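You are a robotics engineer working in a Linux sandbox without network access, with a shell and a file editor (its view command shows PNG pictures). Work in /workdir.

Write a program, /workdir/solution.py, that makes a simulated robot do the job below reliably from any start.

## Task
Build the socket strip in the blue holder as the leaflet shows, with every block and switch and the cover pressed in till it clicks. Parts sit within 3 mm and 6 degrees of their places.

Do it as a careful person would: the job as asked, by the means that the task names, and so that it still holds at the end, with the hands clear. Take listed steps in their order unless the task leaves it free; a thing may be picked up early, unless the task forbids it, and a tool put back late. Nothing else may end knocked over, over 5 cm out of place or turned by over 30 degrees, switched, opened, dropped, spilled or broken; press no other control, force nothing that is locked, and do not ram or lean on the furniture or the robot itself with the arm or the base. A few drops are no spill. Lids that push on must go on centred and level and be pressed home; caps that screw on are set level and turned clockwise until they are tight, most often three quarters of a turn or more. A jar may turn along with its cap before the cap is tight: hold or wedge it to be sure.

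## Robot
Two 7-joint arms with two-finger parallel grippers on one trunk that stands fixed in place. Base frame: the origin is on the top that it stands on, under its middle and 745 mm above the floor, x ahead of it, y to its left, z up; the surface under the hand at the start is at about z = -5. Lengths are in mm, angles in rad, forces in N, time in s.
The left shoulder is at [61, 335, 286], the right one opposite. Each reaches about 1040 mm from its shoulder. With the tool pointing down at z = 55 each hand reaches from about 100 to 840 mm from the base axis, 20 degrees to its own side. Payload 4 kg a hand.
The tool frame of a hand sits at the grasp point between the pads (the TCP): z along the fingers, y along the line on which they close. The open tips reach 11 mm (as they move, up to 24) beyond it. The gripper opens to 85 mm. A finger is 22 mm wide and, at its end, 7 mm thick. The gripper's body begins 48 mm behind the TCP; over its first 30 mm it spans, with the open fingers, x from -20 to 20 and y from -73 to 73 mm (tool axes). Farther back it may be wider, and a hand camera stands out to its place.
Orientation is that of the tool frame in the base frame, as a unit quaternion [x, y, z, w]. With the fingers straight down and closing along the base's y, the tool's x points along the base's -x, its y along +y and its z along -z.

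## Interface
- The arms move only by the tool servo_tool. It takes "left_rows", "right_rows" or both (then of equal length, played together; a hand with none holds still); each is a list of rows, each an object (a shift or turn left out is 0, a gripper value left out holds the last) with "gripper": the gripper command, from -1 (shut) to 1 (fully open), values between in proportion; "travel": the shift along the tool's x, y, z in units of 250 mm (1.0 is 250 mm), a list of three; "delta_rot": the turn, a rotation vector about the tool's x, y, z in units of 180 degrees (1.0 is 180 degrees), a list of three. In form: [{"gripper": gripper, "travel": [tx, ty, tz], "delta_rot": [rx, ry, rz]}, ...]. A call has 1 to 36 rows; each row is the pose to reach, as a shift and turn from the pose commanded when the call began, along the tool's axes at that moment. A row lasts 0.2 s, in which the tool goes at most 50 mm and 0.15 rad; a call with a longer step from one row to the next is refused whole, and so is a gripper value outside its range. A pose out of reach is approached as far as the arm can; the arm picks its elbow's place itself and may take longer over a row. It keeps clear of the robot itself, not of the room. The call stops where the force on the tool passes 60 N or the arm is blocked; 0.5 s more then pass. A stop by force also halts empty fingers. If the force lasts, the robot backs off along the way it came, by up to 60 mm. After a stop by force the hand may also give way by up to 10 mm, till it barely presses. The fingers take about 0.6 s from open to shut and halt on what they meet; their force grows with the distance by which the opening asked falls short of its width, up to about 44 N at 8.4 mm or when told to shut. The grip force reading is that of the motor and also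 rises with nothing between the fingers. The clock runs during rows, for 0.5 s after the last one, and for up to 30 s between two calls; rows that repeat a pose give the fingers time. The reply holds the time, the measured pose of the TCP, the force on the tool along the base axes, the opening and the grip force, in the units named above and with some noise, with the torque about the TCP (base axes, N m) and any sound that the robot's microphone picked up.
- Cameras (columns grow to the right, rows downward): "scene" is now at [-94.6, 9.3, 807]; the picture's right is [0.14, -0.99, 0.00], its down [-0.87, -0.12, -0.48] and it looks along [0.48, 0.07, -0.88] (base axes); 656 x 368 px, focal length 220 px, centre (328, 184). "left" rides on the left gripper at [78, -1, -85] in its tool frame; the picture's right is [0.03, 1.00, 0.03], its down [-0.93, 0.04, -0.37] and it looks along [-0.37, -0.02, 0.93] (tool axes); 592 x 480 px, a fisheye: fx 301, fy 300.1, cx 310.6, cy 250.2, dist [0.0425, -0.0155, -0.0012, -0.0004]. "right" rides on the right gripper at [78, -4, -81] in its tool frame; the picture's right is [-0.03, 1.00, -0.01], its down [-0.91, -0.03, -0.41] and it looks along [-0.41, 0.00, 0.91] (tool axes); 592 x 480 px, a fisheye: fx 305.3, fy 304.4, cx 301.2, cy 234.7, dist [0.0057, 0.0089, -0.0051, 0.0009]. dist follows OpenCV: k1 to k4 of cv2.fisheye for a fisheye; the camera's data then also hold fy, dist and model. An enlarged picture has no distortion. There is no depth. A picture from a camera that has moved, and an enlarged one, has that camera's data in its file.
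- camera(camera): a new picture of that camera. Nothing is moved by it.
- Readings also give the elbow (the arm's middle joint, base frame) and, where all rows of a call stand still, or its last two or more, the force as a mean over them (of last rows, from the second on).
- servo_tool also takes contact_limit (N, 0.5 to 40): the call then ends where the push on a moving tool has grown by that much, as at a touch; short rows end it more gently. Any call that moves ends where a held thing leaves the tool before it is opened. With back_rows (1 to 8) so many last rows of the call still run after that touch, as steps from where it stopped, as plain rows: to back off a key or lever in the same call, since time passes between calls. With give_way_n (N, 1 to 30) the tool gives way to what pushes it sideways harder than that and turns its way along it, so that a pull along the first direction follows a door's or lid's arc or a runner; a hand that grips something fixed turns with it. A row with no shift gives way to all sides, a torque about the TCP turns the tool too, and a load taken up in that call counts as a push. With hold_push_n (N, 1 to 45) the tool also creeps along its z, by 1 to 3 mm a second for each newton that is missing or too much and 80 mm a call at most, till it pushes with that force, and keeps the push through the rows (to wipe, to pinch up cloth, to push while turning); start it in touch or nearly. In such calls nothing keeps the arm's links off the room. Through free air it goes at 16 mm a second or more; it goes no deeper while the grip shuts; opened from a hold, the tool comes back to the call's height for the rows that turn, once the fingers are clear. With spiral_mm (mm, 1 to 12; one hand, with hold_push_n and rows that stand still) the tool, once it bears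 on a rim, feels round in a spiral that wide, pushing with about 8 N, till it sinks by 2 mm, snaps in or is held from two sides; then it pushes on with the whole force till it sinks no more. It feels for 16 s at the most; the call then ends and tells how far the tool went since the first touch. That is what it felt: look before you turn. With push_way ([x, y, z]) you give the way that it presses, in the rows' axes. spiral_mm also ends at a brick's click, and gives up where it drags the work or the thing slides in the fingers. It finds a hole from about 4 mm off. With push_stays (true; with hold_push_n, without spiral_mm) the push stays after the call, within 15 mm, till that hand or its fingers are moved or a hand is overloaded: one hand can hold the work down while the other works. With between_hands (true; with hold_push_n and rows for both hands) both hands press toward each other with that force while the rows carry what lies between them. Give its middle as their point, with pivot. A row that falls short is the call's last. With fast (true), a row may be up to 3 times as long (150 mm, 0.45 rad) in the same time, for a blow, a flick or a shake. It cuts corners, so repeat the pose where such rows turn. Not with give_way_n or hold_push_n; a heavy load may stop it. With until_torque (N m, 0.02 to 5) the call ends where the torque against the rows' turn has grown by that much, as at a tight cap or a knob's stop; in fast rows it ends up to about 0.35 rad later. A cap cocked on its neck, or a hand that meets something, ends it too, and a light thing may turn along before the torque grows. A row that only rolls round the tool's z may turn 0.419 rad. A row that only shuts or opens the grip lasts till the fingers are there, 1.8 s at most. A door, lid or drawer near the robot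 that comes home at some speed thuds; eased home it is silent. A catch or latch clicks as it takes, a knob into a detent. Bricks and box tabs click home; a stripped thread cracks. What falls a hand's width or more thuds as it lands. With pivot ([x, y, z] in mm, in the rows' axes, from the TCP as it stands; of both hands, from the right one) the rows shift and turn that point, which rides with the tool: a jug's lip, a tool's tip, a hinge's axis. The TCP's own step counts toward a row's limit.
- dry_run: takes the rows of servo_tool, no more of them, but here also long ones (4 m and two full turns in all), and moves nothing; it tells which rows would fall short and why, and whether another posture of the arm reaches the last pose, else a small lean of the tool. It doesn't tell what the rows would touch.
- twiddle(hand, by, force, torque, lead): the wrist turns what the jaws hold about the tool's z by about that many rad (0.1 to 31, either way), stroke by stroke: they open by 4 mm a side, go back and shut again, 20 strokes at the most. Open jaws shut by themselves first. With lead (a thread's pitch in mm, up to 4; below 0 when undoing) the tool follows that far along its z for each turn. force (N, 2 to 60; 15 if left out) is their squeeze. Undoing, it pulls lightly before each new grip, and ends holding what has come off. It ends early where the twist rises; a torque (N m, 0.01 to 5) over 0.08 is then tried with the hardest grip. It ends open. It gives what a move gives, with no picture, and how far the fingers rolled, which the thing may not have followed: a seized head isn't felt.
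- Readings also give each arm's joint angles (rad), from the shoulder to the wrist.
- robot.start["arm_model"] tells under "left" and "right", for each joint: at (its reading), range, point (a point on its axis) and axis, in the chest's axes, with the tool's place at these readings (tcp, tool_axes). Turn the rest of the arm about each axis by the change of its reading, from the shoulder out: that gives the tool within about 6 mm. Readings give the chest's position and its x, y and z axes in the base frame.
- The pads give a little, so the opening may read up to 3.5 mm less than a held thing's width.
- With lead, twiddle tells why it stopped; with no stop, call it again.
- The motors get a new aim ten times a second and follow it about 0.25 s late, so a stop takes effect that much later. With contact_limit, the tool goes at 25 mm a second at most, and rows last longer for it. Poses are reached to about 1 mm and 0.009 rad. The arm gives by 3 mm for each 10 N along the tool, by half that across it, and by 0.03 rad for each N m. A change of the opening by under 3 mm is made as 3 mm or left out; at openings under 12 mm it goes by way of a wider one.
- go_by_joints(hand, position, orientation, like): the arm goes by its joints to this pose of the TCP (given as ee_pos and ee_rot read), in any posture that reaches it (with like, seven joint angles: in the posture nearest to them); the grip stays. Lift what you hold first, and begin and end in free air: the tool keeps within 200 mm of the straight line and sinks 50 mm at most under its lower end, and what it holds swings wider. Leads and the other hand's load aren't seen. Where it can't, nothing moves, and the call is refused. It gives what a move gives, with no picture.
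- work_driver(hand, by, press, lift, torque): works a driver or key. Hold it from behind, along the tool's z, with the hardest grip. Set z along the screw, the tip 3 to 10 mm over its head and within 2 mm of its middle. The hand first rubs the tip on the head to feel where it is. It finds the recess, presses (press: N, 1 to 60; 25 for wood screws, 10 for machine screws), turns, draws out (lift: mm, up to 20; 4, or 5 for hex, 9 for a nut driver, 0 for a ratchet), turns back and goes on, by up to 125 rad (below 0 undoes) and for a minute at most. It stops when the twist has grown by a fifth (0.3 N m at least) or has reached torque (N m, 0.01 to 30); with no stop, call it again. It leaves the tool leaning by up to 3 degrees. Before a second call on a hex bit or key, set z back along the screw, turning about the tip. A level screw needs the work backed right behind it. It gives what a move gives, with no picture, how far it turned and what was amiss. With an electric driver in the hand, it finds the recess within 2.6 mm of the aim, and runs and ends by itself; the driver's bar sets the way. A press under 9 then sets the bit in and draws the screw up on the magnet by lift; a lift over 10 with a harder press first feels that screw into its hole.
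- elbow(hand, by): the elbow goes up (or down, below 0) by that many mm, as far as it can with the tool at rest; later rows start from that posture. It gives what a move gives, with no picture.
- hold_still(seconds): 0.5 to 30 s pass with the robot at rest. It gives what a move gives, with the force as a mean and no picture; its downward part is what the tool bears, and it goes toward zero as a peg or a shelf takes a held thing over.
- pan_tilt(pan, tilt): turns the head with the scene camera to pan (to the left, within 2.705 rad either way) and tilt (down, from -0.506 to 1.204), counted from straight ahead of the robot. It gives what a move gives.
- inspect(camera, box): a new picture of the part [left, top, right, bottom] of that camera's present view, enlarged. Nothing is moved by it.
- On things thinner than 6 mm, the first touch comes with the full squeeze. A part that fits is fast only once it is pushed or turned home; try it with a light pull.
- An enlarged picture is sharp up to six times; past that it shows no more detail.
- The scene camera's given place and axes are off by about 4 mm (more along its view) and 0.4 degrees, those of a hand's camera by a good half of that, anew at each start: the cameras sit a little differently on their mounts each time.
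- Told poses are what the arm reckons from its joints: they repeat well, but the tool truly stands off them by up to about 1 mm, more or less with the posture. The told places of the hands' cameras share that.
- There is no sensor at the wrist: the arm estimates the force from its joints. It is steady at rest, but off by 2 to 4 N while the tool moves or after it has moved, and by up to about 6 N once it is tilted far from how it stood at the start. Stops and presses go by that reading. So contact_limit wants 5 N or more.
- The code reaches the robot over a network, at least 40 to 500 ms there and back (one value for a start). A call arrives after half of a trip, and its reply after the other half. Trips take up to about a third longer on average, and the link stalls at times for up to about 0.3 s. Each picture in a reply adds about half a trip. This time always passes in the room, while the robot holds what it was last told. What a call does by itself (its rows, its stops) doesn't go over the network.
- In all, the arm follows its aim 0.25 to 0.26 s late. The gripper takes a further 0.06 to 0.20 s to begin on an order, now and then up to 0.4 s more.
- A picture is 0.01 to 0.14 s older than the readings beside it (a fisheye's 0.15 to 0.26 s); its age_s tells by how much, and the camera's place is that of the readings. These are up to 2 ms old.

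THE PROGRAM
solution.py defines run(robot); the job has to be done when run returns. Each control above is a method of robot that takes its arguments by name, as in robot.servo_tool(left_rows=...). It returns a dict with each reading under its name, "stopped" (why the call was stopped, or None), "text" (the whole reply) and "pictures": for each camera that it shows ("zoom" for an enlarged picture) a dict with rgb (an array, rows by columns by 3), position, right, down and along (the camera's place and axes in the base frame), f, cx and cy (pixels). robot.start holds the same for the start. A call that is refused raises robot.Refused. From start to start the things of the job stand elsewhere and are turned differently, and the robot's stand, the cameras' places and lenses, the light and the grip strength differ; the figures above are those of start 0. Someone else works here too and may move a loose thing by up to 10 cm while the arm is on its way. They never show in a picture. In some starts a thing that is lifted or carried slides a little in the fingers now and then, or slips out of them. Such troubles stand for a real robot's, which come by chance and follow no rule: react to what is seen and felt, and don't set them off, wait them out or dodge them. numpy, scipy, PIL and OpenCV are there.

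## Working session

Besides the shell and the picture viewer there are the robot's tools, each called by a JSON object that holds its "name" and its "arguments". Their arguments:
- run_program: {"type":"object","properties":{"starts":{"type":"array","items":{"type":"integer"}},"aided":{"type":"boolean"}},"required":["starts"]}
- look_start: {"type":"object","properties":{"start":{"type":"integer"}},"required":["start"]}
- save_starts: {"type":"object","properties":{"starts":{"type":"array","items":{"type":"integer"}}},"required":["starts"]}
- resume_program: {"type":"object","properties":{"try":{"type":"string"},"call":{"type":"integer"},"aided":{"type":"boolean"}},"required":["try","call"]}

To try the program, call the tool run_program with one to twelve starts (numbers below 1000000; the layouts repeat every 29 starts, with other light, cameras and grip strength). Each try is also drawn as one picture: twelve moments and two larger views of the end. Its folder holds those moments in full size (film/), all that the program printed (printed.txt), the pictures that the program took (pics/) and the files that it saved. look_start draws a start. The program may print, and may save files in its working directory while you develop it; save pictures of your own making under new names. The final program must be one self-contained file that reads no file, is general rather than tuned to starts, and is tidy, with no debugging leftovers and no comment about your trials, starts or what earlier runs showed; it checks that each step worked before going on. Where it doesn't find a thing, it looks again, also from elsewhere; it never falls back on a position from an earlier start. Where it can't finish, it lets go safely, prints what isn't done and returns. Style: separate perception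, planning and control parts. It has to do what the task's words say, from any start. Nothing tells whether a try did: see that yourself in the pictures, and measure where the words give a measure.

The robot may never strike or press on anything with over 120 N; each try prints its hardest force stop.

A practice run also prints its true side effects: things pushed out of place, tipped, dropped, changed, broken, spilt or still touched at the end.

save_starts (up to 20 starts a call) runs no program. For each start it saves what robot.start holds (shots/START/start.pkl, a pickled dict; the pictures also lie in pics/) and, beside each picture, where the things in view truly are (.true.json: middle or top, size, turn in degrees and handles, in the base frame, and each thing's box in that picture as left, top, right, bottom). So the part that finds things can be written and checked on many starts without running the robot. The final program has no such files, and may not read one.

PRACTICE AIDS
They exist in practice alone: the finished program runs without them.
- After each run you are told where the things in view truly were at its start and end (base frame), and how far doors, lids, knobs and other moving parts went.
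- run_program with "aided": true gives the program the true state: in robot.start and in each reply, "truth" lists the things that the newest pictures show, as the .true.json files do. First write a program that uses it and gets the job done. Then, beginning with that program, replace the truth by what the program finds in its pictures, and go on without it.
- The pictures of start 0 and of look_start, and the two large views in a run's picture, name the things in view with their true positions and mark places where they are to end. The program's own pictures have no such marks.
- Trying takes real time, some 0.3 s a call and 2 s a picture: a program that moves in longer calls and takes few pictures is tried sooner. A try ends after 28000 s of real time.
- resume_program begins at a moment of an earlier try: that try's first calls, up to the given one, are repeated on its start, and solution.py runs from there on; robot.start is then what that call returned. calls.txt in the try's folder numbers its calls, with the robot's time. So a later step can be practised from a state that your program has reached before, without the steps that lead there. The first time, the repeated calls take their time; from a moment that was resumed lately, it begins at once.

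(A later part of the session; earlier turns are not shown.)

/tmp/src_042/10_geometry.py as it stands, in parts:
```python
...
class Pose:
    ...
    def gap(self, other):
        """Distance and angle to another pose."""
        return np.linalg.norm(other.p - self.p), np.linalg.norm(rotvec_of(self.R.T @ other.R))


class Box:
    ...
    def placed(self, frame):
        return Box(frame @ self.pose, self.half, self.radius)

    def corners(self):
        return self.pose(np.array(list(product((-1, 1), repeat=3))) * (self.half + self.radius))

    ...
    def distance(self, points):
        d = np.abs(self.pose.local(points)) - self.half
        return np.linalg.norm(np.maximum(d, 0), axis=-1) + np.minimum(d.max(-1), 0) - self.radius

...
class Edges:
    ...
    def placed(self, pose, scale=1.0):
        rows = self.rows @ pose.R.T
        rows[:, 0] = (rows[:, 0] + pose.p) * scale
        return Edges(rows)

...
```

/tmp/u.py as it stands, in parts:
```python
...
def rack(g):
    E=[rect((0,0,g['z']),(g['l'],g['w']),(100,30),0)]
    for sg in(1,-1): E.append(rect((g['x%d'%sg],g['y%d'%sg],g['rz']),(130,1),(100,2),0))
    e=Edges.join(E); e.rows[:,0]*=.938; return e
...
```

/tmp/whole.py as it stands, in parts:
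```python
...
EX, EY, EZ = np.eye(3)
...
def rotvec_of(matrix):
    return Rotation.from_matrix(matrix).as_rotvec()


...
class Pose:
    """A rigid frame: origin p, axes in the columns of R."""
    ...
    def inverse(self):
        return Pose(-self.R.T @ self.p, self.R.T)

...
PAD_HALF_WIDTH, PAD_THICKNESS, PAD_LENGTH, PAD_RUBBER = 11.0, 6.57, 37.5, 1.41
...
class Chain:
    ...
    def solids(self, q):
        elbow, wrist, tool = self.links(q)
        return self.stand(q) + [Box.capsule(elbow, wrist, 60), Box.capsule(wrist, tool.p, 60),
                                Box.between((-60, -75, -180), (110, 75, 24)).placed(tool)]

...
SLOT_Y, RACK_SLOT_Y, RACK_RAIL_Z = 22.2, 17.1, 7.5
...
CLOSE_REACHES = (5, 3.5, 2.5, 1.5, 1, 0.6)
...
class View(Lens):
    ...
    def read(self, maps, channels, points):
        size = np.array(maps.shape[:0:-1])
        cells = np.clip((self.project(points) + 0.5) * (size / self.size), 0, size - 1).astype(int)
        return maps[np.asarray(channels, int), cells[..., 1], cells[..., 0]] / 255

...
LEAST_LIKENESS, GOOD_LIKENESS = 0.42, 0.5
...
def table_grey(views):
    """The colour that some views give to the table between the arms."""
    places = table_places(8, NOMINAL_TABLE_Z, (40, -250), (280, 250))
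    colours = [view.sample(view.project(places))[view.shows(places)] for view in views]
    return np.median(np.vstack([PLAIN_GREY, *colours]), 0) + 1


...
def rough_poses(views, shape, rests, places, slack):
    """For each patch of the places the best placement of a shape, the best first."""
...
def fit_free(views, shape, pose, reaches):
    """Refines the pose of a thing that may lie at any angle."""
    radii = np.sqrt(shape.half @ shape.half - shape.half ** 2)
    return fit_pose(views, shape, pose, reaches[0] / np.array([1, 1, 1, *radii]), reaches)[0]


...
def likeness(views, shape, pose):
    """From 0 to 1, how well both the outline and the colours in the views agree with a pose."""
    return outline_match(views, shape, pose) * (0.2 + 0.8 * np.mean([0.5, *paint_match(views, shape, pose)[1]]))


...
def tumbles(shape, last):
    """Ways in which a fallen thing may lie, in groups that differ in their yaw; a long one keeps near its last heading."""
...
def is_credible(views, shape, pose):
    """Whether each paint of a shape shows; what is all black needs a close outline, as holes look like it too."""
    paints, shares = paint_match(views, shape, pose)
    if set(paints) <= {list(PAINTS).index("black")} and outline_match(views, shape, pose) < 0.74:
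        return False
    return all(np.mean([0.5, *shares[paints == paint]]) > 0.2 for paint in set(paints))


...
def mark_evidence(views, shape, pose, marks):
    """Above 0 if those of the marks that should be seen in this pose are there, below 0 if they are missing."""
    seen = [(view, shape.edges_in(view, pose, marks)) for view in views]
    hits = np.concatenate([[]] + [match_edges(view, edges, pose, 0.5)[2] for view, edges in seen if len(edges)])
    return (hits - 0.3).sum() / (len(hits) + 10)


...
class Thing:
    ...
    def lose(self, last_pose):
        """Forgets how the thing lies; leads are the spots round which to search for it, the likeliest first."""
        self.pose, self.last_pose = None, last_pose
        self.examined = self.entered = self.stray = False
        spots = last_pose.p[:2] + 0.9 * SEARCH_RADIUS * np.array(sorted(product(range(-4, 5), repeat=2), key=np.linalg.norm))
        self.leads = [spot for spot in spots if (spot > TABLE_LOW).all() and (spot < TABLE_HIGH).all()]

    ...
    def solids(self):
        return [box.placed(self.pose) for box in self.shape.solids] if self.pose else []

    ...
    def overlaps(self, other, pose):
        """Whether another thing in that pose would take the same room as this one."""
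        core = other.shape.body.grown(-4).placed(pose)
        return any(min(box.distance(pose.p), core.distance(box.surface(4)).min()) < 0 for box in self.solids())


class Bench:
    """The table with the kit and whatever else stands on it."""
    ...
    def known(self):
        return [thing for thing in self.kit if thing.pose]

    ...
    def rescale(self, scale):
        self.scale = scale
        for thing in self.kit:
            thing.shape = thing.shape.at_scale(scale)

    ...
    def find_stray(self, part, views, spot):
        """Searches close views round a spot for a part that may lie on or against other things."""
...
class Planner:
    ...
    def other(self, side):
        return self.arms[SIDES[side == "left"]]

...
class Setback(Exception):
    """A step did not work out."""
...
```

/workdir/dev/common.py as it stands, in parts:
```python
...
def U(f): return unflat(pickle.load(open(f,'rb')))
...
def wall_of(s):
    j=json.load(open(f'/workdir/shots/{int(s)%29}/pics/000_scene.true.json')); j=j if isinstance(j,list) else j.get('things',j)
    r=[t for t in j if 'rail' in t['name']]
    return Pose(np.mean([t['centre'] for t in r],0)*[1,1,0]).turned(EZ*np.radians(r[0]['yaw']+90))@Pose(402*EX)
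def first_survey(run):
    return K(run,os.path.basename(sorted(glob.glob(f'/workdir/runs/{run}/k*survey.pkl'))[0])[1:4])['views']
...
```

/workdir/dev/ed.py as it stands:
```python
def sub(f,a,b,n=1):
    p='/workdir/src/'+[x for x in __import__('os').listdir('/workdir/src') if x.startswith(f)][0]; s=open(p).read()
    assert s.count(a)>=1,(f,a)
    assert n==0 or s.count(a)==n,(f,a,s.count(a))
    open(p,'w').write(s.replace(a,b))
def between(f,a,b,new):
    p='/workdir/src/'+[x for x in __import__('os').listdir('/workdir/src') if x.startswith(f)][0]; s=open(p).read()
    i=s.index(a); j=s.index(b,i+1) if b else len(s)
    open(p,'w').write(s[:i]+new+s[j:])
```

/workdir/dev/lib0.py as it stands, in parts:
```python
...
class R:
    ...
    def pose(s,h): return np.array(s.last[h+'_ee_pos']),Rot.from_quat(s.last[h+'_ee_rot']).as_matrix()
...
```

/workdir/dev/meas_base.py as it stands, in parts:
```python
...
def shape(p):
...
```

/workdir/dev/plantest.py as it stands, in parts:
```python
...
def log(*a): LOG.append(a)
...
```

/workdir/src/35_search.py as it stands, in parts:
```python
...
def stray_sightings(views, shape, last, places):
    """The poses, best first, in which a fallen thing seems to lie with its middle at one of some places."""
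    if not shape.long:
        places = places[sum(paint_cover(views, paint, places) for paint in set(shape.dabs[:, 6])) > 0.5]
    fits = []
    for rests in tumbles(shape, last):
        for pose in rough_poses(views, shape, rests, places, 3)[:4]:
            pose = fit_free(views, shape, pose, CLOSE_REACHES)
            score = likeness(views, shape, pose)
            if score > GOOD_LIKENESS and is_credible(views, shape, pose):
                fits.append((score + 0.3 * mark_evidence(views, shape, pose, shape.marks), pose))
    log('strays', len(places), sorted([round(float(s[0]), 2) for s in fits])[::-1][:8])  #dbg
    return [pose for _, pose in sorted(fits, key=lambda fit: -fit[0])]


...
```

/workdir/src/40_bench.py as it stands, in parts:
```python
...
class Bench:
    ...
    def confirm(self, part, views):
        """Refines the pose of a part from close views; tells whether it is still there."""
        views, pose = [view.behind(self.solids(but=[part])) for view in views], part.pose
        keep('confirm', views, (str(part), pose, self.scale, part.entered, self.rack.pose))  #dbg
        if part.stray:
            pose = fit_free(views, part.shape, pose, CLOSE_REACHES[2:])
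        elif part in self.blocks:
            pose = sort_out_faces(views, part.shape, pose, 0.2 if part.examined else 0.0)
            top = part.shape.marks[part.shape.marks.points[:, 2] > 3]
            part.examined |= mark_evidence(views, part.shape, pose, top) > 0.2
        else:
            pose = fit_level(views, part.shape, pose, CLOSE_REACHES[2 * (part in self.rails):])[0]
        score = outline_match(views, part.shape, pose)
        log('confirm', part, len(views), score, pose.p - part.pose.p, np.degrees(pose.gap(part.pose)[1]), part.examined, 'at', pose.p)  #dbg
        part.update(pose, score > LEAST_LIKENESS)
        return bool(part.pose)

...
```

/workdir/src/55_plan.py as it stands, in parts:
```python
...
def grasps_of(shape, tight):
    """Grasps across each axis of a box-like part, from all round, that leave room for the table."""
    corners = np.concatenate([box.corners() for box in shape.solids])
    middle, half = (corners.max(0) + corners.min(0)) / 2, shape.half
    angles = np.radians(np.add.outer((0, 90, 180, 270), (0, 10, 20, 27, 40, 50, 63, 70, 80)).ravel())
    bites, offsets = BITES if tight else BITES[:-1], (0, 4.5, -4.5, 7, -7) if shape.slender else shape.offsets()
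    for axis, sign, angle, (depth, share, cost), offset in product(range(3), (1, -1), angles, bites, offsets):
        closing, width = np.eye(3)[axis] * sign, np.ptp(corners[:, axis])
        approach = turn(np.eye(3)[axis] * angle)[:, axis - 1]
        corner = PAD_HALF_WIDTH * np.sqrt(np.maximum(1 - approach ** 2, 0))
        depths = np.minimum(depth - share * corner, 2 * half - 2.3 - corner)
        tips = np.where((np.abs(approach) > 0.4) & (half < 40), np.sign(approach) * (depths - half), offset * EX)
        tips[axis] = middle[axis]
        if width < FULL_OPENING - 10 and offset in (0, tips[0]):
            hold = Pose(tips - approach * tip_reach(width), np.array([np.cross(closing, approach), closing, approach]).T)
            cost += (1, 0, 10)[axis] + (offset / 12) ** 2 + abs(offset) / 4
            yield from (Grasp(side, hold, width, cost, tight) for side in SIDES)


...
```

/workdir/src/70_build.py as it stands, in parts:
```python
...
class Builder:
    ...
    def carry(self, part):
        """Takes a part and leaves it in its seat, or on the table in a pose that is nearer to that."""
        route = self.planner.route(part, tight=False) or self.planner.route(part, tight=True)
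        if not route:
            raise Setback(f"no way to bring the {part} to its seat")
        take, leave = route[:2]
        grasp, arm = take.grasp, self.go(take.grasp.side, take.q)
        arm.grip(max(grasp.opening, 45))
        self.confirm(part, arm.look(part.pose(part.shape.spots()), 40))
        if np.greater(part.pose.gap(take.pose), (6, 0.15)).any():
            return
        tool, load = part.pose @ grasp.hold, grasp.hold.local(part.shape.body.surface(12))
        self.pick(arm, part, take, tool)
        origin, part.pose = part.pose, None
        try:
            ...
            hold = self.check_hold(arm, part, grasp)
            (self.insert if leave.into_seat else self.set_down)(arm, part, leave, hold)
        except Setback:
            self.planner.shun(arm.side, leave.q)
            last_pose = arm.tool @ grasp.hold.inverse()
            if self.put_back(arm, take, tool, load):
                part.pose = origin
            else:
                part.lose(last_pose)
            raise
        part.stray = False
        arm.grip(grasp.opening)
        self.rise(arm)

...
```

```bash
cd /workdir && cat dev/ed.py dev/common.py dev/plantest.py dev/straytest2.py dev/slottest.py dev/rep.sh dev/build.py dev/prelude.py; ls; ls tries 2>/dev/null | tail -20
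```

```text
def sub(f,a,b,n=1):
    p='/workdir/src/'+[x for x in __import__('os').listdir('/workdir/src') if x.startswith(f)][0]; s=open(p).read()
    assert s.count(a)>=1,(f,a)
    assert n==0 or s.count(a)==n,(f,a,s.count(a))
    open(p,'w').write(s.replace(a,b))
def between(f,a,b,new):
    p='/workdir/src/'+[x for x in __import__('os').listdir('/workdir/src') if x.startswith(f)][0]; s=open(p).read()
    i=s.index(a); j=s.index(b,i+1) if b else len(s)
    open(p,'w').write(s[:i]+new+s[j:])
import os; os.environ["OMP_NUM_THREADS"]=os.environ["OPENBLAS_NUM_THREADS"]="1"
import glob,pickle,json,sys,os,time
_src=''.join(open(f).read() for f in sorted(glob.glob('/workdir/src/*.py')))
open('/tmp/whole.py','w').write(_src)
exec(compile(_src,'/tmp/whole.py','exec'))
np.set_printoptions(precision=2,suppress=True,linewidth=170)
def L(f): 
    p=pickle.load(open(f,'rb'))['pictures']; return p.get('zoom') or list(p.values())[0]
def draw(img,view,pts,col=(0,255,0),r=1):
    for u,v in view.project(pts): 
        if abs(u)<5000 and abs(v)<5000: cv2.circle(img,(int(round(u*8)),int(round(v*8))),int(r*8),col,-1,cv2.LINE_AA,3)
    return img
def img(view): return np.ascontiguousarray(view.rgb.clip(0,255).astype(np.uint8))
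def mont(ims,n,out='/tmp/m.png',sc=1,names=None):
    H=max(i.shape[0] for i in ims); W=max(i.shape[1] for i in ims); t=[]
    for k,i in enumerate(ims):
        a=np.zeros((H,W,3),np.uint8); a[:i.shape[0],:i.shape[1]]=i if i.ndim==3 else i[...,None]
        a=cv2.resize(a,None,fx=sc,fy=sc,interpolation=cv2.INTER_AREA if sc<1 else cv2.INTER_CUBIC)
        if names: cv2.putText(a,str(names[k]),(3,14),0,0.45,(0,0,0),3);cv2.putText(a,str(names[k]),(3,14),0,0.45,(255,255,0),1)
        t.append(a)
    while len(t)%n: t.append(t[0]*0)
    cv2.imwrite(out,np.vstack([np.hstack(t[i:i+n]) for i in range(0,len(t),n)])[...,::-1])
def tri(obs):
    A=np.zeros((3,3)); b=np.zeros(3); rays=[]
    for v,px in obs:
        d=unit(v.camera.R@np.append((np.array(px,float)-v.centre)/v.f,1)); M=np.eye(3)-np.outer(d,d); A+=M; b+=M@v.camera.p; rays.append((M,v.camera.p))
    p=np.linalg.solve(A,b); return p,max(np.linalg.norm(M@(p-c)) for M,c in rays)
def drawbox(im,v,box,col=(0,255,0)):
    c=v.project(box.corners())
    for i in range(8):
        for j in(1,2,4):
            if not i&j and np.abs(c[[i,i|j]]).max()<5000: cv2.line(im,tuple((c[i]*8).astype(int).tolist()),tuple((c[i|j]*8).astype(int).tolist()),col,1,cv2.LINE_AA,3)
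    return im
def truth_of(d):
    th={}
    for r in [v[2] for v in d['views']]+[d['zoom'],d['scene']]:
        for t in r.get('truth',[]): th[(t['name'],tuple(t['centre']))]=t
    return list(th.values())
def unflat(o):
    if isinstance(o,dict):
        d={k:unflat(x) for k,x in o.items()}
        if '__c' in d:
            c=globals()[d.pop('__c')]; r=c.__new__(c); r.__dict__.update(d)
            if 'rgb' in d: r.rgb=r.rgb.astype(np.uint8); r.softened={}
            if 'blockers' in d:
                r.side=r.source; r.depths=np.full(r.size[::-1]//2+1,np.inf,np.float32)
            return r
        return d
    if isinstance(o,(list,tuple)): return [unflat(x) for x in o]
    return o
def U(f): return unflat(pickle.load(open(f,'rb')))
def S(s):
    d=U(f'/workdir/data/s{s}.pkl')
    for h in('left','right'):
        v,tool,op,mount=d['cal'][h]; v.tool=tool; x,sh=camera_error(v,op)
        for w in d['views']:
            if w.source==h: w.tool=w.camera@mount.inverse(); w.camera=w.camera.nudged(x); w.block(w.blockers)
    th={(t['name'],tuple(t['centre'])):t for t in d['truth']}
    return d['views'][:8],list(th.values())
def pmap(f,xs):
    import multiprocessing as mp
    cv2.setNumThreads(1)
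    with mp.get_context('fork').Pool(2) as p: return p.map(f,xs,1)
def S1(s):
    views,tr=S(s); cams,*r=pickle.load(open(f'/tmp/st{s}.pkl','rb'))
    for v,c in zip(views,cams): v.camera=c
    return views,tr,*r

def topmap(b,views):
    c=b.clutter; h=((c.gaps<0)*np.arange(1,c.gaps.shape[2]+1)).max(2)*c.STEP
    pl=table_places(2,b.table_z,TABLE_LOW-120,TABLE_HIGH+60); num=0;den=1e-9
    for v in views:
        w=v.within(v.project(pl),2)*(v.shows(pl)+.02)*(v.camera.p[2]/np.linalg.norm(pl-v.camera.p,axis=-1))**60; num=num+w[...,None]*v.sample(v.project(pl)); den=den+w[...,None]
    im=(num/np.maximum(den-1e-9,1e-30)).astype(np.uint8); H=cv2.resize(h,im.shape[1::-1],interpolation=0); col=cv2.applyColorMap(np.clip(H*.9,0,255).astype(np.uint8),cv2.COLORMAP_JET)[...,::-1]
    im[H>0]=im[H>0]*.4+col[H>0]*.6
    for t in [b.leaflet]+b.kit:
        for bx in t.solids()[:1]: cv2.polylines(im,[cv2.convexHull(((bx.corners()[:,:2]-pl[0,0,:2])/2)[:,::-1].round().astype(np.int32))],True,(0,255,0))
    return im[::-1,::-1]
def report(b,tr):
    out=[]
    for p in b.blocks+[b.cover]:
        T=np.array([t['centre'] for t in tr if (p.colour or p.kind)+' ' in t['name']+' '])
        out.append(p.pose.p-T[np.linalg.norm(T-p.pose.p,axis=1).argmin()] if p.pose else np.ones(3)*99)
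    out=np.array(out); e=np.linalg.norm(out,axis=1); return out.mean(0),e.max().round(1),str((b.blocks+[b.cover])[e.argmax()])
def log(*a): print(*[round(float(x),2) if isinstance(x,(float,np.floating)) else x for x in a],flush=True)
def keep(*a): pass
def K(run,n):
    f=glob.glob(f'/workdir/runs/{run}/k{int(n):03d}*.pkl')[0]; d=U(f); d['kind']=os.path.basename(f)[4:-4]
    for v in d['views']: v.depths=v.depths.astype(np.float32)
    return d
def shape_of(name,scale):
    w=name.split(); return (rail_shape() if name=='rail' else cover_shape() if name=='cover' else block_shape(w[-1],w[0] if len(w)>1 else None)).at_scale(scale)
def overlay(v,shape,pose,col=(0,255,0),im=None): return draw(img(v) if im is None else im,v,pose(shape.edges_in(v,pose).points),col,1.2)
def wall_of(s):
    j=json.load(open(f'/workdir/shots/{int(s)%29}/pics/000_scene.true.json')); j=j if isinstance(j,list) else j.get('things',j)
    r=[t for t in j if 'rail' in t['name']]
    return Pose(np.mean([t['centre'] for t in r],0)*[1,1,0]).turned(EZ*np.radians(r[0]['yaw']+90))@Pose(402*EX)
def first_survey(run):
    return K(run,os.path.basename(sorted(glob.glob(f'/workdir/runs/{run}/k*survey.pkl'))[0])[1:4])['views']
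def bench_of(run):
    V=first_survey(run); b=Bench(); b.wall=wall_of(run.split('start')[1]); b.take_stock(V); return b,V
exec(open('/workdir/dev/common.py').read())
class A:
    def __init__(s,h,m): s.side=h; s.chain=Chain(h); s.mount=m
    @property
    def tool(s): return s.chain.tool(s.q)
LOG=[]
def log(*a): LOG.append(a)
def load(s):
    b=pickle.load(open(f'/workdir/data/bench{s%29}.pkl','rb')); arms={h:A(h,b.mounts[h]) for h in SIDES}
    b.rescale(b.scale); P=Planner(b,arms); rng=np.random.default_rng(s)
    for h in SIDES: arms[h].q=P.waiting[h]
    b.assign_seats(SWITCH_COLOURS); b.touched=True; b.clutter.spots=b.clutter.spots[b.clutter.spots[:,0]>20]
    for p in b.blocks: p.pose.p[2]=b.table_z+np.abs(p.pose.R[2])@p.shape.half
    if s>=29:
        if s>=290:
            g=Pose(np.array([rng.uniform(165,290),np.clip(b.base.pose.p[1]+rng.uniform(-20,60),100,440),b.base.pose.p[2]]),turn(EZ*np.radians(rng.uniform(-97,-83))))@b.base.pose.inverse()
            for t in [b.base,b.rack,b.cover,b.leaflet]+b.rails: t.pose=g@t.pose
        places=[p.pose.p*[1,1,0] for p in b.blocks]; rng.shuffle(places)
        for p in b.blocks: p.pose=None
        for p,c in zip(b.blocks,places):
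            sp=P.space('left'); R=block_rests(p.shape)
            for k in range(999):
                r=R[rng.integers(12)] if rng.random()<(.8 if p.kind=='outlet' else .25) else R[rng.integers(12,len(R))]
                r=r.turned(EZ*rng.uniform(0,7)).moved(c+[*rng.normal(0,.5*k,2),b.table_z]); pts=p.shape.body.placed(r).surface(6)
                if sp.gaps(pts).min()>9 and r.p[0]>5 and min(x.distance(pts).min() for x in Chain('left').column)>25: break
            p.pose=r
    return b,P,arms
def short(r): return ''.join(v.grasp.side[0].upper()*(i%2==0)+'>'*(i%2)+str(round(lean_of(v.pose@v.grasp.hold))) for i,v in enumerate(r)) if r else 'NONE'
def f(s):
    b,P,arms=load(s); out=[]; n=0; T=time.time(); right=0
    for p in b.order:
        t=time.time(); r=(P.route(p,False) or P.route(p,True)); t=time.time()-t; was=p.pose.p.round()
        if r: h=r[-1].grasp.side; arms[h].q=r[-1].q; P.other(h).q=P.waiting[P.other(h).side]; n+=len(r)//2
        p.pose=b.base.pose@p.seat; pr=P.press(p); p.seated=p.entered=True
        if pr: h=pr.grasp.side; arms[h].q=pr.q; P.other(h).q=P.waiting[P.other(h).side]; right+=h=='right'
        if not r or not pr or p.shape.slender or t>8 or len(r)>6 or 'v' in sys.argv: out.append(f"{p}{was[:2].astype(int) if not r else ''}:{short(r)}{'T'*bool(r and r[-1].grasp.tight)}[{r and r[-1].grasp.hold(FINGERTIPS)[0]:.0f}]({t:.0f}s)p{pr and pr.grasp.side[0]}{pr and round(lean_of(pr.grasp.hold))}")
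    print(s,b.base.pose.p[:2].round(),n,'carries',right,'right presses',f'{time.time()-T:.0f}s',' '.join(out),flush=True)
if __name__=='__main__':
    a=[int(a) for a in sys.argv[1:] if a!='v']; pmap(f,range(*a) if len(a)==2 else a)
exec(open('/workdir/dev/common.py').read())
def bench_from(d):
    b=Bench(); b.rescale(d['scale']); b.table_z=d['table_z']; b.touched=True
    for t,(p,s,*f) in zip([b.leaflet]+b.kit,d['things']): t.pose,t.seat=p,s; t.examined,t.entered,t.seated=f
    return b
def log(*a): pass
def one(f):
    run=f.split('/')[-2]; d=U(f); n,spot,bd=d['extra']; b=bench_from(bd); V=d['views']; b.level(.9*('027' in f)); b.wall=wall_of(run[9:])
    S=first_survey(run)
    for v in V: v.depths=v.depths.astype(np.float32); v.grey=table_grey([o for o in S if o.side==v.side])
    part=[p for p in b.parts if str(p)==n and not p.pose][0]; part.last_pose=Pose(spot,b.base.pose.R)
    if len(V)<2: return
    b.find_stray(part,V,spot); pose=part.pose
    T=[t for t in d['truth'] if (part.colour or part.kind)+' ' in t['name']+' ']
    if not pose:
        if T and min(np.linalg.norm((t['centre']-spot)[:2]) for t in T)<100: print(f[14:-8],n,'MISSED',flush=True)
        return
    sh=part.shape; pm=paint_match(V,sh,pose)
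    print(f[14:-8],n,'err',T and round(min(np.linalg.norm(t['centre']-pose.p) for t in T)),'like %.2f out %.2f fine %.2f marks %.2f'%(likeness(V,sh,pose),outline_match(V,sh,pose),outline_match(V,sh,pose,.3),mark_evidence(V,sh,pose,sh.marks)),'paint',[round(float(pm[1][pm[0]==p].mean()),2) for p in set(pm[0])],'low %.0f'%(sh.body.placed(pose).corners()[:,2].min()-b.table_z),flush=True)
fs=[f for a in sys.argv[1:] for f in sorted(glob.glob(f'/workdir/runs/{a}drop.pkl'))]
pmap(one,fs)
exec(open('/workdir/dev/common.py').read())
def f(path):
    run=path.split('/')[-2]; d=K(run,os.path.basename(path)[1:4]); e=d['extra']; V=d['views']
    rack=e['things'][2][0]
    if rack is None: return None
    for v in V: v.grey=table_grey([o for o in V if o.side==v.side])
    sh=rail_shape().at_scale(e['scale']); out=[]
    for k,y in enumerate((RACK_SLOT_Y,-RACK_SLOT_Y)):
        slot=rack@Pose(np.array([0,y,RACK_RAIL_Z])*e['scale']); W=sharpest(V,slot.p,5)
        out.append((not e['things'][3+k][4],round(float(outline_match(W,sh,slot)),2),round(float(likeness(W,sh,slot)),2)))
    return out
R=[x for r in pmap(f,sorted(glob.glob('/workdir/runs/04[29]_*/k*survey.pkl'))) if r for x in r]
for full in (True,False):
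    print(full,sorted(x[1] for x in R if x[0]==full)[::(1 if full else -1)][:12],sorted(x[2] for x in R if x[0]==full)[::(1 if full else -1)][:12])
#!/bin/bash
# summary of a batch
for d in $(ls -d /workdir/runs/$1_start* | sort -V); do echo "== $(basename $d) $(tail -n1 $d/log.txt | cut -d']' -f1)] $(tail -n 2 $d/printed.txt | tr '\n' ' ' | cut -c1-110)"; grep -E "SETBACK|REFUSED|groped|EVENT.*stopped" $d/log.txt | sed 's/; the commanded.*//; s/servo_tool //' | cut -c1-${3:-130} | head -${2:-12}; done
import glob,sys,re
s=''.join(open(f).read() for f in sorted(glob.glob('/workdir/src/*.py')))
if 'final' in sys.argv: s=''.join(l for l in s.splitlines(True) if not l.rstrip().endswith('#dbg'))
else: s+=open('/workdir/dev/prelude.py').read()+''.join(open(a).read() for a in sys.argv[1:])
compile(s,'s','exec'); open('/workdir/solution.py','w').write(s); print(len(s.splitlines()),'lines')

import pickle, time, traceback, zlib
np.set_printoptions(precision=2, suppress=True, linewidth=200, legacy='1.25')
_T = [0.0, time.time(), 0, []]
def log(*a):
    with open('log.txt', 'a') as f:
        print(f'[{_T[0]:.0f} {time.time()-_T[1]:.0f} c{Spy.n}]', *[round(float(x), 2) if isinstance(x, (float, np.floating)) else x for x in a], file=f)
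def _flat(o):
    if type(o).__name__ in ('View', 'Pose', 'Box', 'Edges', 'Shape', 'Thing'):
        d = {k: _flat(x) for k, x in o.__dict__.items() if k not in ('tones', 'bare', 'paints', 'slopes', 'softened')}
        if 'rgb' in d: d['rgb'] = d['rgb'].astype(np.uint8); d['depths'] = d['depths'].astype(np.float16)
        return dict(d, __c=type(o).__name__)
    if type(o).__name__ == 'Bench':
        return dict(scale=o.scale, table_z=o.table_z, things=[(_flat(t.pose), _flat(t.seat), t.examined, t.entered, t.seated) for t in [o.leaflet] + o.kit])
    if isinstance(o, dict): return {k: _flat(x) for k, x in o.items()}
    if isinstance(o, (list, tuple)): return [_flat(x) for x in o]
    return o
def keep(name, views, extra):
    _T[2] += 1; log('keep', f'k{_T[2]:03d}{name}')
    pickle.dump(_flat(dict(views=views, extra=extra, truth=_T[3])), open(f'k{_T[2]:03d}{name}.pkl', 'wb'))
class Spy:
    n = 0
    def __init__(s, r): s.r = r; s.start = r.start; s.Refused = r.Refused
    def __getattr__(s, k):
        def f(**kw):
            try: r = getattr(s.r, k)(**kw)
            except s.r.Refused as e: log('REFUSED', k, e); raise
            Spy.n += 1; _T[0] = r.get('time', _T[0])
            if r.get('stopped') or r.get('heard'): log('EVENT', k, str(r.get('stopped'))[:150], r.get('heard'))
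            if k == 'inspect' and r.get('truth'):
                _T[3] = r['truth']
            return r
        return f
data
dev
pics
runs
shots
solution.py
src
start0
tab.py
```

```bash
cd /workdir && cp -r src /tmp/src_049 && python - <<'E'
exec(open('dev/ed.py').read())
between('40','        if part.shape.body.placed(pose).corners()[:, 2].min() < self.table_z - 4:','    def has_entered','''        sunk = part is not self.cover and min(box.distance(pose.p) for box in self.solids()) < -2
        if sunk or part.shape.body.placed(pose).corners()[:, 2].min() < self.table_z - 4:
            return False
        if part.shape.long:
            return all(pose.gap(other.pose)[0] > part.shape.half.min() for other in self.known())
        return not any(other.overlaps(part, pose) for other in (*self.blocks, *self.rails, self.rack))

''')
E
grep -n "def distance" -A8 src/10_geometry.py; grep -n -E "stray|SETBACK|grip|EVENT" runs/049_start100/log.txt | head -20 | cut -c1-220; time python dev/straytest2.py '049_start100/k006'
```

```text
121:    def distance(self, points):
122-        d = np.abs(self.pose.local(points)) - self.half
123-        return np.linalg.norm(np.maximum(d, 0), axis=-1) + np.minimum(d.max(-1), 0) - self.radius
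124-
125-    def entry(self, eye, ways):
126-        """After what multiple of each way a ray from the eye enters the box; infinite where it misses."""
127-        start, half = self.pose.local(eye), self.half + self.radius
128-        ways = ways @ self.pose.R + 1e-9
129-        a, b = (-half - start) / ways, (half - start) / ways
11:[147 235 c53] EVENT servo_tool stopped in row 3 (left hand): the held thing left the tool; the commanded pose is now the measured one None
19:[195 287 c77] grip 2.01 2.0
20:[196 288 c78] EVENT servo_tool stopped in row 4 (right hand): the held thing left the tool; the commanded pose is now the measured one None
21:[199 291 c81] SETBACK the right arm fell short: stopped in row 4 (right hand): the held thing left the tool; the commanded pose is now the measured one
26:[302 384 c125] strays 14178 [0.86, 0.86, 0.85, 0.85, 0.85, 0.83, 0.79, 0.79]
27:[302 384 c125] stray rail 4 [352.95 240.94  -1.11] [0.02 0.38 0.92] False
28:[302 384 c125] stray rail 4 [351.62 241.02  -0.7 ] [0.02 0.26 0.97] False
29:[302 384 c125] stray rail 4 [353.16 242.89  -0.98] [0.01 0.38 0.92] True
31:[302 395 c125] SETBACK no way to bring the rail to its seat
36:[401 467 c154] SETBACK no way to bring the rail to its seat
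41:[490 536 c183] SETBACK no way to bring the rail to its seat
46:[582 603 c212] SETBACK no way to bring the rail to its seat
51:[666 666 c241] SETBACK no way to bring the rail to its seat
56:[754 736 c270] SETBACK no way to bring the rail to its seat
61:[843 803 c299] SETBACK no way to bring the rail to its seat
66:[926 865 c328] SETBACK no way to bring the rail to its seat
71:[1017 932 c357] SETBACK no way to bring the rail to its seat
049_start100/k006 rail err [] like 0.81 out 0.96 fine 0.96 marks 0.00 paint [0.83] low 3
real	0m10.165s
user	0m10.060s
sys	0m0.092s
```

```bash
cd /workdir && cat > /tmp/t1.py <<'E'
exec(open('/workdir/dev/common.py').read())
def bench_from(d):
    b=Bench(); b.rescale(d['scale']); b.table_z=d['table_z']; b.touched=True
    for t,(p,s,*f) in zip([b.leaflet]+b.kit,d['things']): t.pose,t.seat=p,s; t.examined,t.entered,t.seated=f
    return b
run='049_start100'; d=U(f'/workdir/runs/{run}/k006drop.pkl'); n,spot,bd=d['extra']; b=bench_from(bd); V=d['views']; b.wall=wall_of(run[9:])
S=first_survey(run)
for v in V: v.depths=v.depths.astype(np.float32); v.grey=table_grey([o for o in S if o.side==v.side])
part=[p for p in b.parts if str(p)==n and not p.pose][0]; part.last_pose=Pose(spot,b.base.pose.R)
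b.find_stray(part,V,spot)
for y in (RACK_SLOT_Y,-RACK_SLOT_Y):
    slot=b.rack.pose@Pose(np.array([0,y,RACK_RAIL_Z])*b.scale); o=slot.inverse()@part.pose; print(slot.p,o.p,np.degrees(rotvec_of(o.R)))
E
python /tmp/t1.py
```

```text
strays 14178 [0.91, 0.86, 0.86, 0.85, 0.85, 0.8, 0.79, 0.79]
stray rail 4 [349.99 241.44   5.72] [ 0.01 -0.02  1.  ] True
[350.07 241.72   4.95] [ 0.29 -0.05  0.77] [-1.23 -0.51 -0.01]
[315.81 245.13   4.95] [ 0.29 34.38  0.77] [-1.23 -0.51 -0.01]
```

```bash
cd /workdir && python dev/plantest.py 29 46 > /tmp/plan_before.txt 2>&1; python - <<'E'
exec(open('dev/ed.py').read())
sub('55','''        corner = PAD_HALF_WIDTH * np.sqrt(np.maximum(1 - approach ** 2, 0))
        depths = np.minimum(depth - share * corner, 2 * half - 2.3 - corner)
        tips = np.where((np.abs(approach) > 0.4) & (half < 40), np.sign(approach) * (depths - half), offset * EX)
''','''        corner, faces = PAD_HALF_WIDTH * np.sqrt(np.maximum(1 - approach ** 2, 0)), (np.abs(approach) > 0.4) & (half < 40)
        depths = np.minimum(depth - share * corner * (faces.sum() == 1), 2 * half - 2.3 - corner)
        tips = np.where(faces, np.sign(approach) * (depths - half), offset * EX)
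''')
sub('40','''        if part.stray:
            pose = fit_free(views, part.shape, pose, CLOSE_REACHES[2:])
        elif part in self.blocks:
''','''        if part in self.blocks and not part.stray:
''')
sub('40','CLOSE_REACHES[2 * (part in self.rails):])[0]','CLOSE_REACHES[2 * (part is not self.cover):])[0]')
between('35','    fits = []\n    for rests in tumbles(shape, last):',"    log('strays'",'''    fits = []
    for pose in [last] + [pose for rests in tumbles(shape, last) for pose in rough_poses(views, shape, rests, places, 3)[:4]]:
        pose = fit_free(views, shape, pose, CLOSE_REACHES)
        score = likeness(views, shape, pose)
        if score > GOOD_LIKENESS and is_credible(views, shape, pose):
            fits.append((score + 0.3 * mark_evidence(views, shape, pose, shape.marks), pose))
''')
E
grep -n "def lifted" -B2 -A22 src/*.py; cut -c1-330 /tmp/plan_before.txt
```

```text
src/50_space.py-105-
src/50_space.py-106-
src/50_space.py:107:def lifted(tool, table_z):
src/50_space.py-108-    """A tool pose raised to the height at which things are carried."""
src/50_space.py-109-    return tool.raised(max(0.0, table_z + CARRY_HEIGHT - tool(FINGERTIPS)[2]))
src/50_space.py-110-
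src/50_space.py-111-
src/50_space.py-112-def poised(tool):
src/50_space.py-113-    """Where the hand stands before it closes in on a tool pose along the plane of its pads."""
src/50_space.py-114-    way = EZ - tool.R[:, 1] * tool.R[2, 1]
src/50_space.py-115-    return tool.moved(way * CLOSING_IN / way[2])
src/50_space.py-116-
src/50_space.py-117-
src/50_space.py-118-def overhead(tool, table_z):
src/50_space.py-119-    """Where the way down to a tool pose begins."""
src/50_space.py-120-    return lifted(poised(tool), table_z)
src/50_space.py-121-
src/50_space.py-122-
src/50_space.py-123-def sights_round(direction, bearings, elevations, distances):
src/50_space.py-124-    """Offsets of an eye round a direction, with angles in degrees."""
src/50_space.py-125-    return [turn(EZ * (heading(direction) + bearing)) @ turn(-EY * elevation) @ EX * distance
src/50_space.py-126-            for bearing, elevation, distance in product(np.radians(bearings), np.radians(elevations), distances)]
src/50_space.py-127-
src/50_space.py-128-
src/50_space.py-129-def viewpoint(mount, eye, target, yaw=0.0):
30 [173. 421.] 26 carries 3 right presses 23s fuse:L40>50L0>0[7](2s)pl0 lamp:L10>10[-7](1s)pl7
29 [272. 383.] 30 carries 0 right presses 27s fuse:L40>50L0>0[-7](3s)pl0 lamp:R40>50L0>0[-7](2s)pl0
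31 [266. 380.] 24 carries 0 right presses 22s fuse:L0>0[-7](3s)pl0 lamp:L40>50L0>0[-7](2s)pl0
32 [275. 375.] 24 carries 0 right presses 27s fuse:L40>50L0>0[7](3s)pl0 lamp:L0>0[7](2s)pl0
33 [247. 270.] 24 carries 1 right presses 31s fuse:L20>20[7](2s)pl14 lamp:L0>0L40>50R10>10[7](4s)pl14
34 [263. 113.] 24 carries 3 right presses 41s fuse:L10>10[7](3s)pl7 lamp:R40>50L10>10[7](5s)pl7
35 [180. 297.] 29 carries 11 right presses 28s fuse:L27>27L40>50R27>27[6](5s)pl20 lamp:L0>0L40>50L27>27[0](2s)pl27
36 [248. 172.] 23 carries 0 right presses 36s fuse:L0>0L40>50R0>0[-7](5s)pl14 lamp:L20>20[7](2s)pl14
37 [228. 256.] 24 carries 2 right presses 25s fuse:R40>50R10>10[-4](2s)pl14 lamp:L40>50R0>0[7](3s)pl14
39 [283. 383.] 24 carries 0 right presses 26s fuse:L0>0[7](3s)pl0 lamp:L20>20L50>40L0>0[7](2s)pl0
38 [237. 231.] 25 carries 1 right presses 37s fuse:L27>63R10>10[7](3s)pl20 lamp:L27>63R0>0[7](5s)pl20
40 [269. 182.] 28 carries 0 right presses 42s fuse:L20>20[-5](2s)pl7 lamp:R40>50R0>0[-7](3s)pl7
41 [261. 279.] 26 carries 1 right presses 33s fuse:L20>20L40>50L20>20[-7](4s)pl14 lamp:L20>20[-7](2s)pl14
42 [247. 252.] 25 carries 1 right presses 30s fuse:L0>0L40>50L20>20[7](3s)pl14 lamp:L40>50R0>0[7](3s)pl14
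43 [230. 226.] 22 carries 1 right presses 30s fuse:R40>50R0>0[7](2s)pl14 lamp:R40>50R0>0[-7](2s)pl20
45 [231. 263.] 24 carries 2 right presses 26s fuse:R40>50R10>10[7](2s)pl14 lamp:R0>0[-7](1s)pl14
44 [231. 216.] 26 carries 1 right presses 39s fuse:L40>50R0>0[-7](4s)pl20 lamp:L40>50R0>0[7](4s)pl20
```

```bash
cd /workdir && python - <<'E'
exec(open('dev/ed.py').read())
sub('70','''        if not route:
            raise Setback(f"no way''','''        if not route:
            if part.stray:
                part.lose(part.last_pose)
            raise Setback(f"no way''')
sub('70','''                part.lose(last_pose)
            raise
''','''                part.lose(origin if np.hypot(*(last_pose.p - origin.p)[:2]) < 5 else last_pose)
            raise
''')
E
python dev/plantest.py 29 46 > /tmp/plan_after.txt 2>&1; cut -c1-330 /tmp/plan_after.txt
```

```text
30 [173. 421.] 26 carries 3 right presses 27s fuse:L40>50L0>0[7](2s)pl0 lamp:L10>10[-7](1s)pl7
29 [272. 383.] 31 carries 0 right presses 31s fuse:L40>50L0>0[-7](3s)pl0 lamp:R40>50L0>0[-7](3s)pl0
31 [266. 380.] 25 carries 0 right presses 26s fuse:L0>0[-7](3s)pl0 lamp:L40>50L0>0[-7](2s)pl0
32 [275. 375.] 24 carries 0 right presses 30s fuse:L40>50L0>0[7](3s)pl0 lamp:L0>0[7](2s)pl0
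33 [247. 270.] 26 carries 1 right presses 35s fuse:L20>20[7](2s)pl14 lamp:L0>0L40>50R10>10[7](4s)pl14
34 [263. 113.] 24 carries 3 right presses 43s fuse:L10>10[7](3s)pl7 lamp:R40>50L10>10[7](5s)pl7
35 [180. 297.] 30 carries 11 right presses 42s fuse:L27>27L40>50R27>27[-6](6s)pl20 lamp:L0>0L40>50R20>20T[5](8s)pl27
36 [248. 172.] 25 carries 0 right presses 40s fuse:L0>0L40>50R0>0[-7](5s)pl14 lamp:L20>20[7](3s)pl14
37 [228. 256.] 24 carries 2 right presses 28s fuse:R40>50R10>10[-4](2s)pl14 lamp:L40>50R0>0[7](3s)pl14
38 [237. 231.] 25 carries 1 right presses 38s fuse:L27>63R10>10[7](3s)pl20 lamp:L27>63R0>0[7](5s)pl20
39 [283. 383.] 24 carries 0 right presses 28s fuse:L0>0[7](3s)pl0 lamp:L20>20L50>40L0>0[7](2s)pl0
41 [261. 279.] 26 carries 1 right presses 34s fuse:L20>20L40>50L20>20[-7](4s)pl14 lamp:L20>20[-7](2s)pl14
40 [269. 182.] 28 carries 0 right presses 44s fuse:L20>20[-5](3s)pl7 lamp:R40>50R0>0[-7](4s)pl7
42 [247. 252.] 25 carries 1 right presses 30s fuse:L0>0L40>50L20>20[7](3s)pl14 lamp:L40>50R0>0[7](3s)pl14
43 [230. 226.] 23 carries 1 right presses 31s fuse:R40>50R0>0[7](2s)pl14 lamp:R40>50R0>0[-7](2s)pl20
45 [231. 263.] 25 carries 2 right presses 27s fuse:R40>50R10>10[7](2s)pl14 lamp:R0>0[-7](1s)pl14
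44 [231. 216.] 27 carries 1 right presses 41s fuse:L40>50R0>0[-7](4s)pl20 lamp:L40>50R0>0[7](4s)pl20
```

```bash
cd /workdir && time python dev/plantest.py 290 291 292 293 294 295 296 297 298 299 300 301 302 303 304 305 306 308 309 310 311 > /tmp/plan_after2.txt 2>&1; cut -c1-260 /tmp/plan_after2.txt
```

```text
290 [214. 379.] 24 carries 2 right presses 23s fuse:L10>10L40>50L10>10[-7](3s)pl7 lamp:L10>10[7](1s)pl14
291 [189. 440.] 28 carries 3 right presses 31s fuse:R10>10R40>50L0>0[7](5s)pl0 lamp:L40>50L10>10[-7](3s)pl0
292 [256. 417.] 23 carries 0 right presses 30s fuse:L40>50L0>0[7](3s)pl0 lamp:L40>50L0>0[7](2s)pl0
293 [252. 422.] 25 carries 0 right presses 26s fuse:L40>50L0>0[-7](3s)pl0 lamp:L27>63L0>0[7](3s)pl0
294 [246. 293.] 27 carries 1 right presses 32s fuse:L10>10L40>50L20>20[-7](3s)pl14 lamp:L20>20[-7](2s)pl14
295 [183. 100.] 23 carries 16 right presses 37s fuse:R10>10[7](2s)pr0 lamp:R0>0R40>50R0>0[7](3s)pr0
296 [248. 317.] 21 carries 2 right presses 26s fuse:L10>10[7](2s)pl7 lamp:L40>50L20>20[-7](2s)pl14
298 [230. 286.] 24 carries 2 right presses 31s fuse:L20>20[-7](1s)pl14 lamp:R10>10[-7](1s)pl14
299 [254. 242.] 26 carries 1 right presses 30s fuse:L50>40L20>20[-7](2s)pl7 lamp:L20>20[-7](2s)pl14
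300 [249. 408.] 26 carries 0 right presses 29s fuse:L10>10L40>50L0>0[-7](3s)pl0 lamp:L40>50L0>0[-7](2s)pl0
301 [215. 178.] 28 carries 7 right presses 34s fuse:L40>50R0>0[7](3s)pl20 lamp:R0>0[7](3s)pl20
302 [260. 316.] 29 carries 1 right presses 39s fuse:R40>50L10>10[7](4s)pl7 lamp:R40>50R10>10[7](2s)pl14
303 [192. 266.] 26 carries 12 right presses 28s fuse:R40>50R10>10[-4](2s)pl27 lamp:R10>10[-5](2s)pl27
304 [235. 278.] 27 carries 3 right presses 36s fuse:L40>50L20>20[7](2s)pl14 lamp:L10>10L40>50R10>10[7](3s)pl14
305 [254. 252.] 25 carries 1 right presses 40s fuse:L20>20[-7](2s)pl14 lamp:L40>50R0>0[7](3s)pl14
306 [172. 267.] 29 carries 10 right presses 22s fuse:L10>10R20>20[-4](2s)pl20 lamp:L10>10L40>50R20>20[-4](4s)pl27
308 [251. 280.] 25 carries 1 right presses 30s fuse:L20>20[-7](2s)pl14 lamp:R40>50R10>10[-7](2s)pl14
309 [194. 211.] 28 carries 13 right presses 31s fuse:L27>27L40>50R10>10[4](3s)pl27 lamp:R40>50R10>10[-7](2s)pr0
310 [230. 249.] 29 carries 2 right presses 35s fuse:R50>40R10>10[-4](3s)pl20 lamp:R27>27R40>50R0>0[-7](2s)pl20
311 [184. 265.] 28 carries 11 right presses 26s fuse:L40>50R20>20[-4](2s)pl27 lamp:R27>63R10>10T[-7](3s)pl27
multiprocessing.pool.RemoteTraceback: 
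"""
Traceback (most recent call last):
  File "/workdir/dev/plantest.py", line 36, in f
    if not r or not pr or p.shape.slender or t>8 or len(r)>6 or 'v' in sys.argv: out.append(f"{p}{was[:2].astype(int) if not r else ''}:{short(r)}{'T'*bool(r and r[-1].grasp.tight)}[{r and r[-1].grasp.hold(FINGERTIPS)[0]:.0f}]({t:.0f}s)p{pr and pr.grasp.side[0
                                                                                                                                                                                      ^^^^^^^^^^^^^^^^^^^^^^^^^^^^^^^^^^^^^^^^^^^
TypeError: unsupported format string passed to NoneType.__format__
"""

The above exception was the direct cause of the following exception:

Traceback (most recent call last):
  File "/workdir/dev/plantest.py", line 39, in <module>
    a=[int(a) for a in sys.argv[1:] if a!='v']; pmap(f,range(*a) if len(a)==2 else a)
                                                ~~~~^^^^^^^^^^^^^^^^^^^^^^^^^^^^^^^^^
  File "<string>", line 63, in pmap
TypeError: unsupported format string passed to NoneType.__format__
real	5m16.089s
user	10m19.178s
sys	0m0.305s
```

```bash
cd /workdir && sed -i 's/\[{r and r\[-1\].grasp.hold(FINGERTIPS)\[0\]:.0f}\]/[{r[-1].grasp.hold(FINGERTIPS)[0] if r else 0:.0f}]/' dev/plantest.py && (python dev/plantest.py 297 & (mkdir -p /tmp/old && sed 's#/workdir/src/#/tmp/src_049/#; s#/tmp/whole.py#/tmp/whole_old.py#g' dev/common.py > /tmp/old/common.py && sed 's#/workdir/dev/common.py#/tmp/old/common.py#' dev/plantest.py > /tmp/old/plantest.py && python /tmp/old/plantest.py 297 v | sed 's/^/OLD /'); wait)
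```

```text
OLD 297 [174. 174.] 23 carries 13 right presses 28s rail:R0>0[-0](2s)pr0 rail:R0>0[-0](2s)pr0 mains[547  12]:NONE[0](2s)pr7 fuse:R0>0R40>50R0>0[4](3s)pr0 breaker:L40>50R0>0[0](2s)pr0 lamp:R20>20R40>50R10>10[-7](2s)pr0 outlet:R20>20[0](1s)pr0 outlet:R0>0[0](1s)pr0 outlet:L0>0[0](1s)pl0 outlet:L0>0[0](2s)pl0 red switch:L27>27[0](1s)pl27 yellow switch:R0>0[-0](1s)pr0 green switch:R40>50R0>0[-0](1s)pr0 blue switch:L40>50R0>0[-0](2s)pr0 charger:R40>50R0>0[-0](1s)pr0 cover:R0>0[0](2s)pr0
297 [174. 174.] 24 carries 14 right presses 30s mains[547  12]:NONE[0](2s)pr7 fuse:R0>0R40>50R0>0[4](3s)pr0 lamp:R20>20R40>50R10>10[-7](2s)pr0
```

```bash
cd /workdir && python dev/build.py && python -m pyflakes solution.py 2>&1 | head
```

```text
2361 lines
python3.13: No module named pyflakes
```

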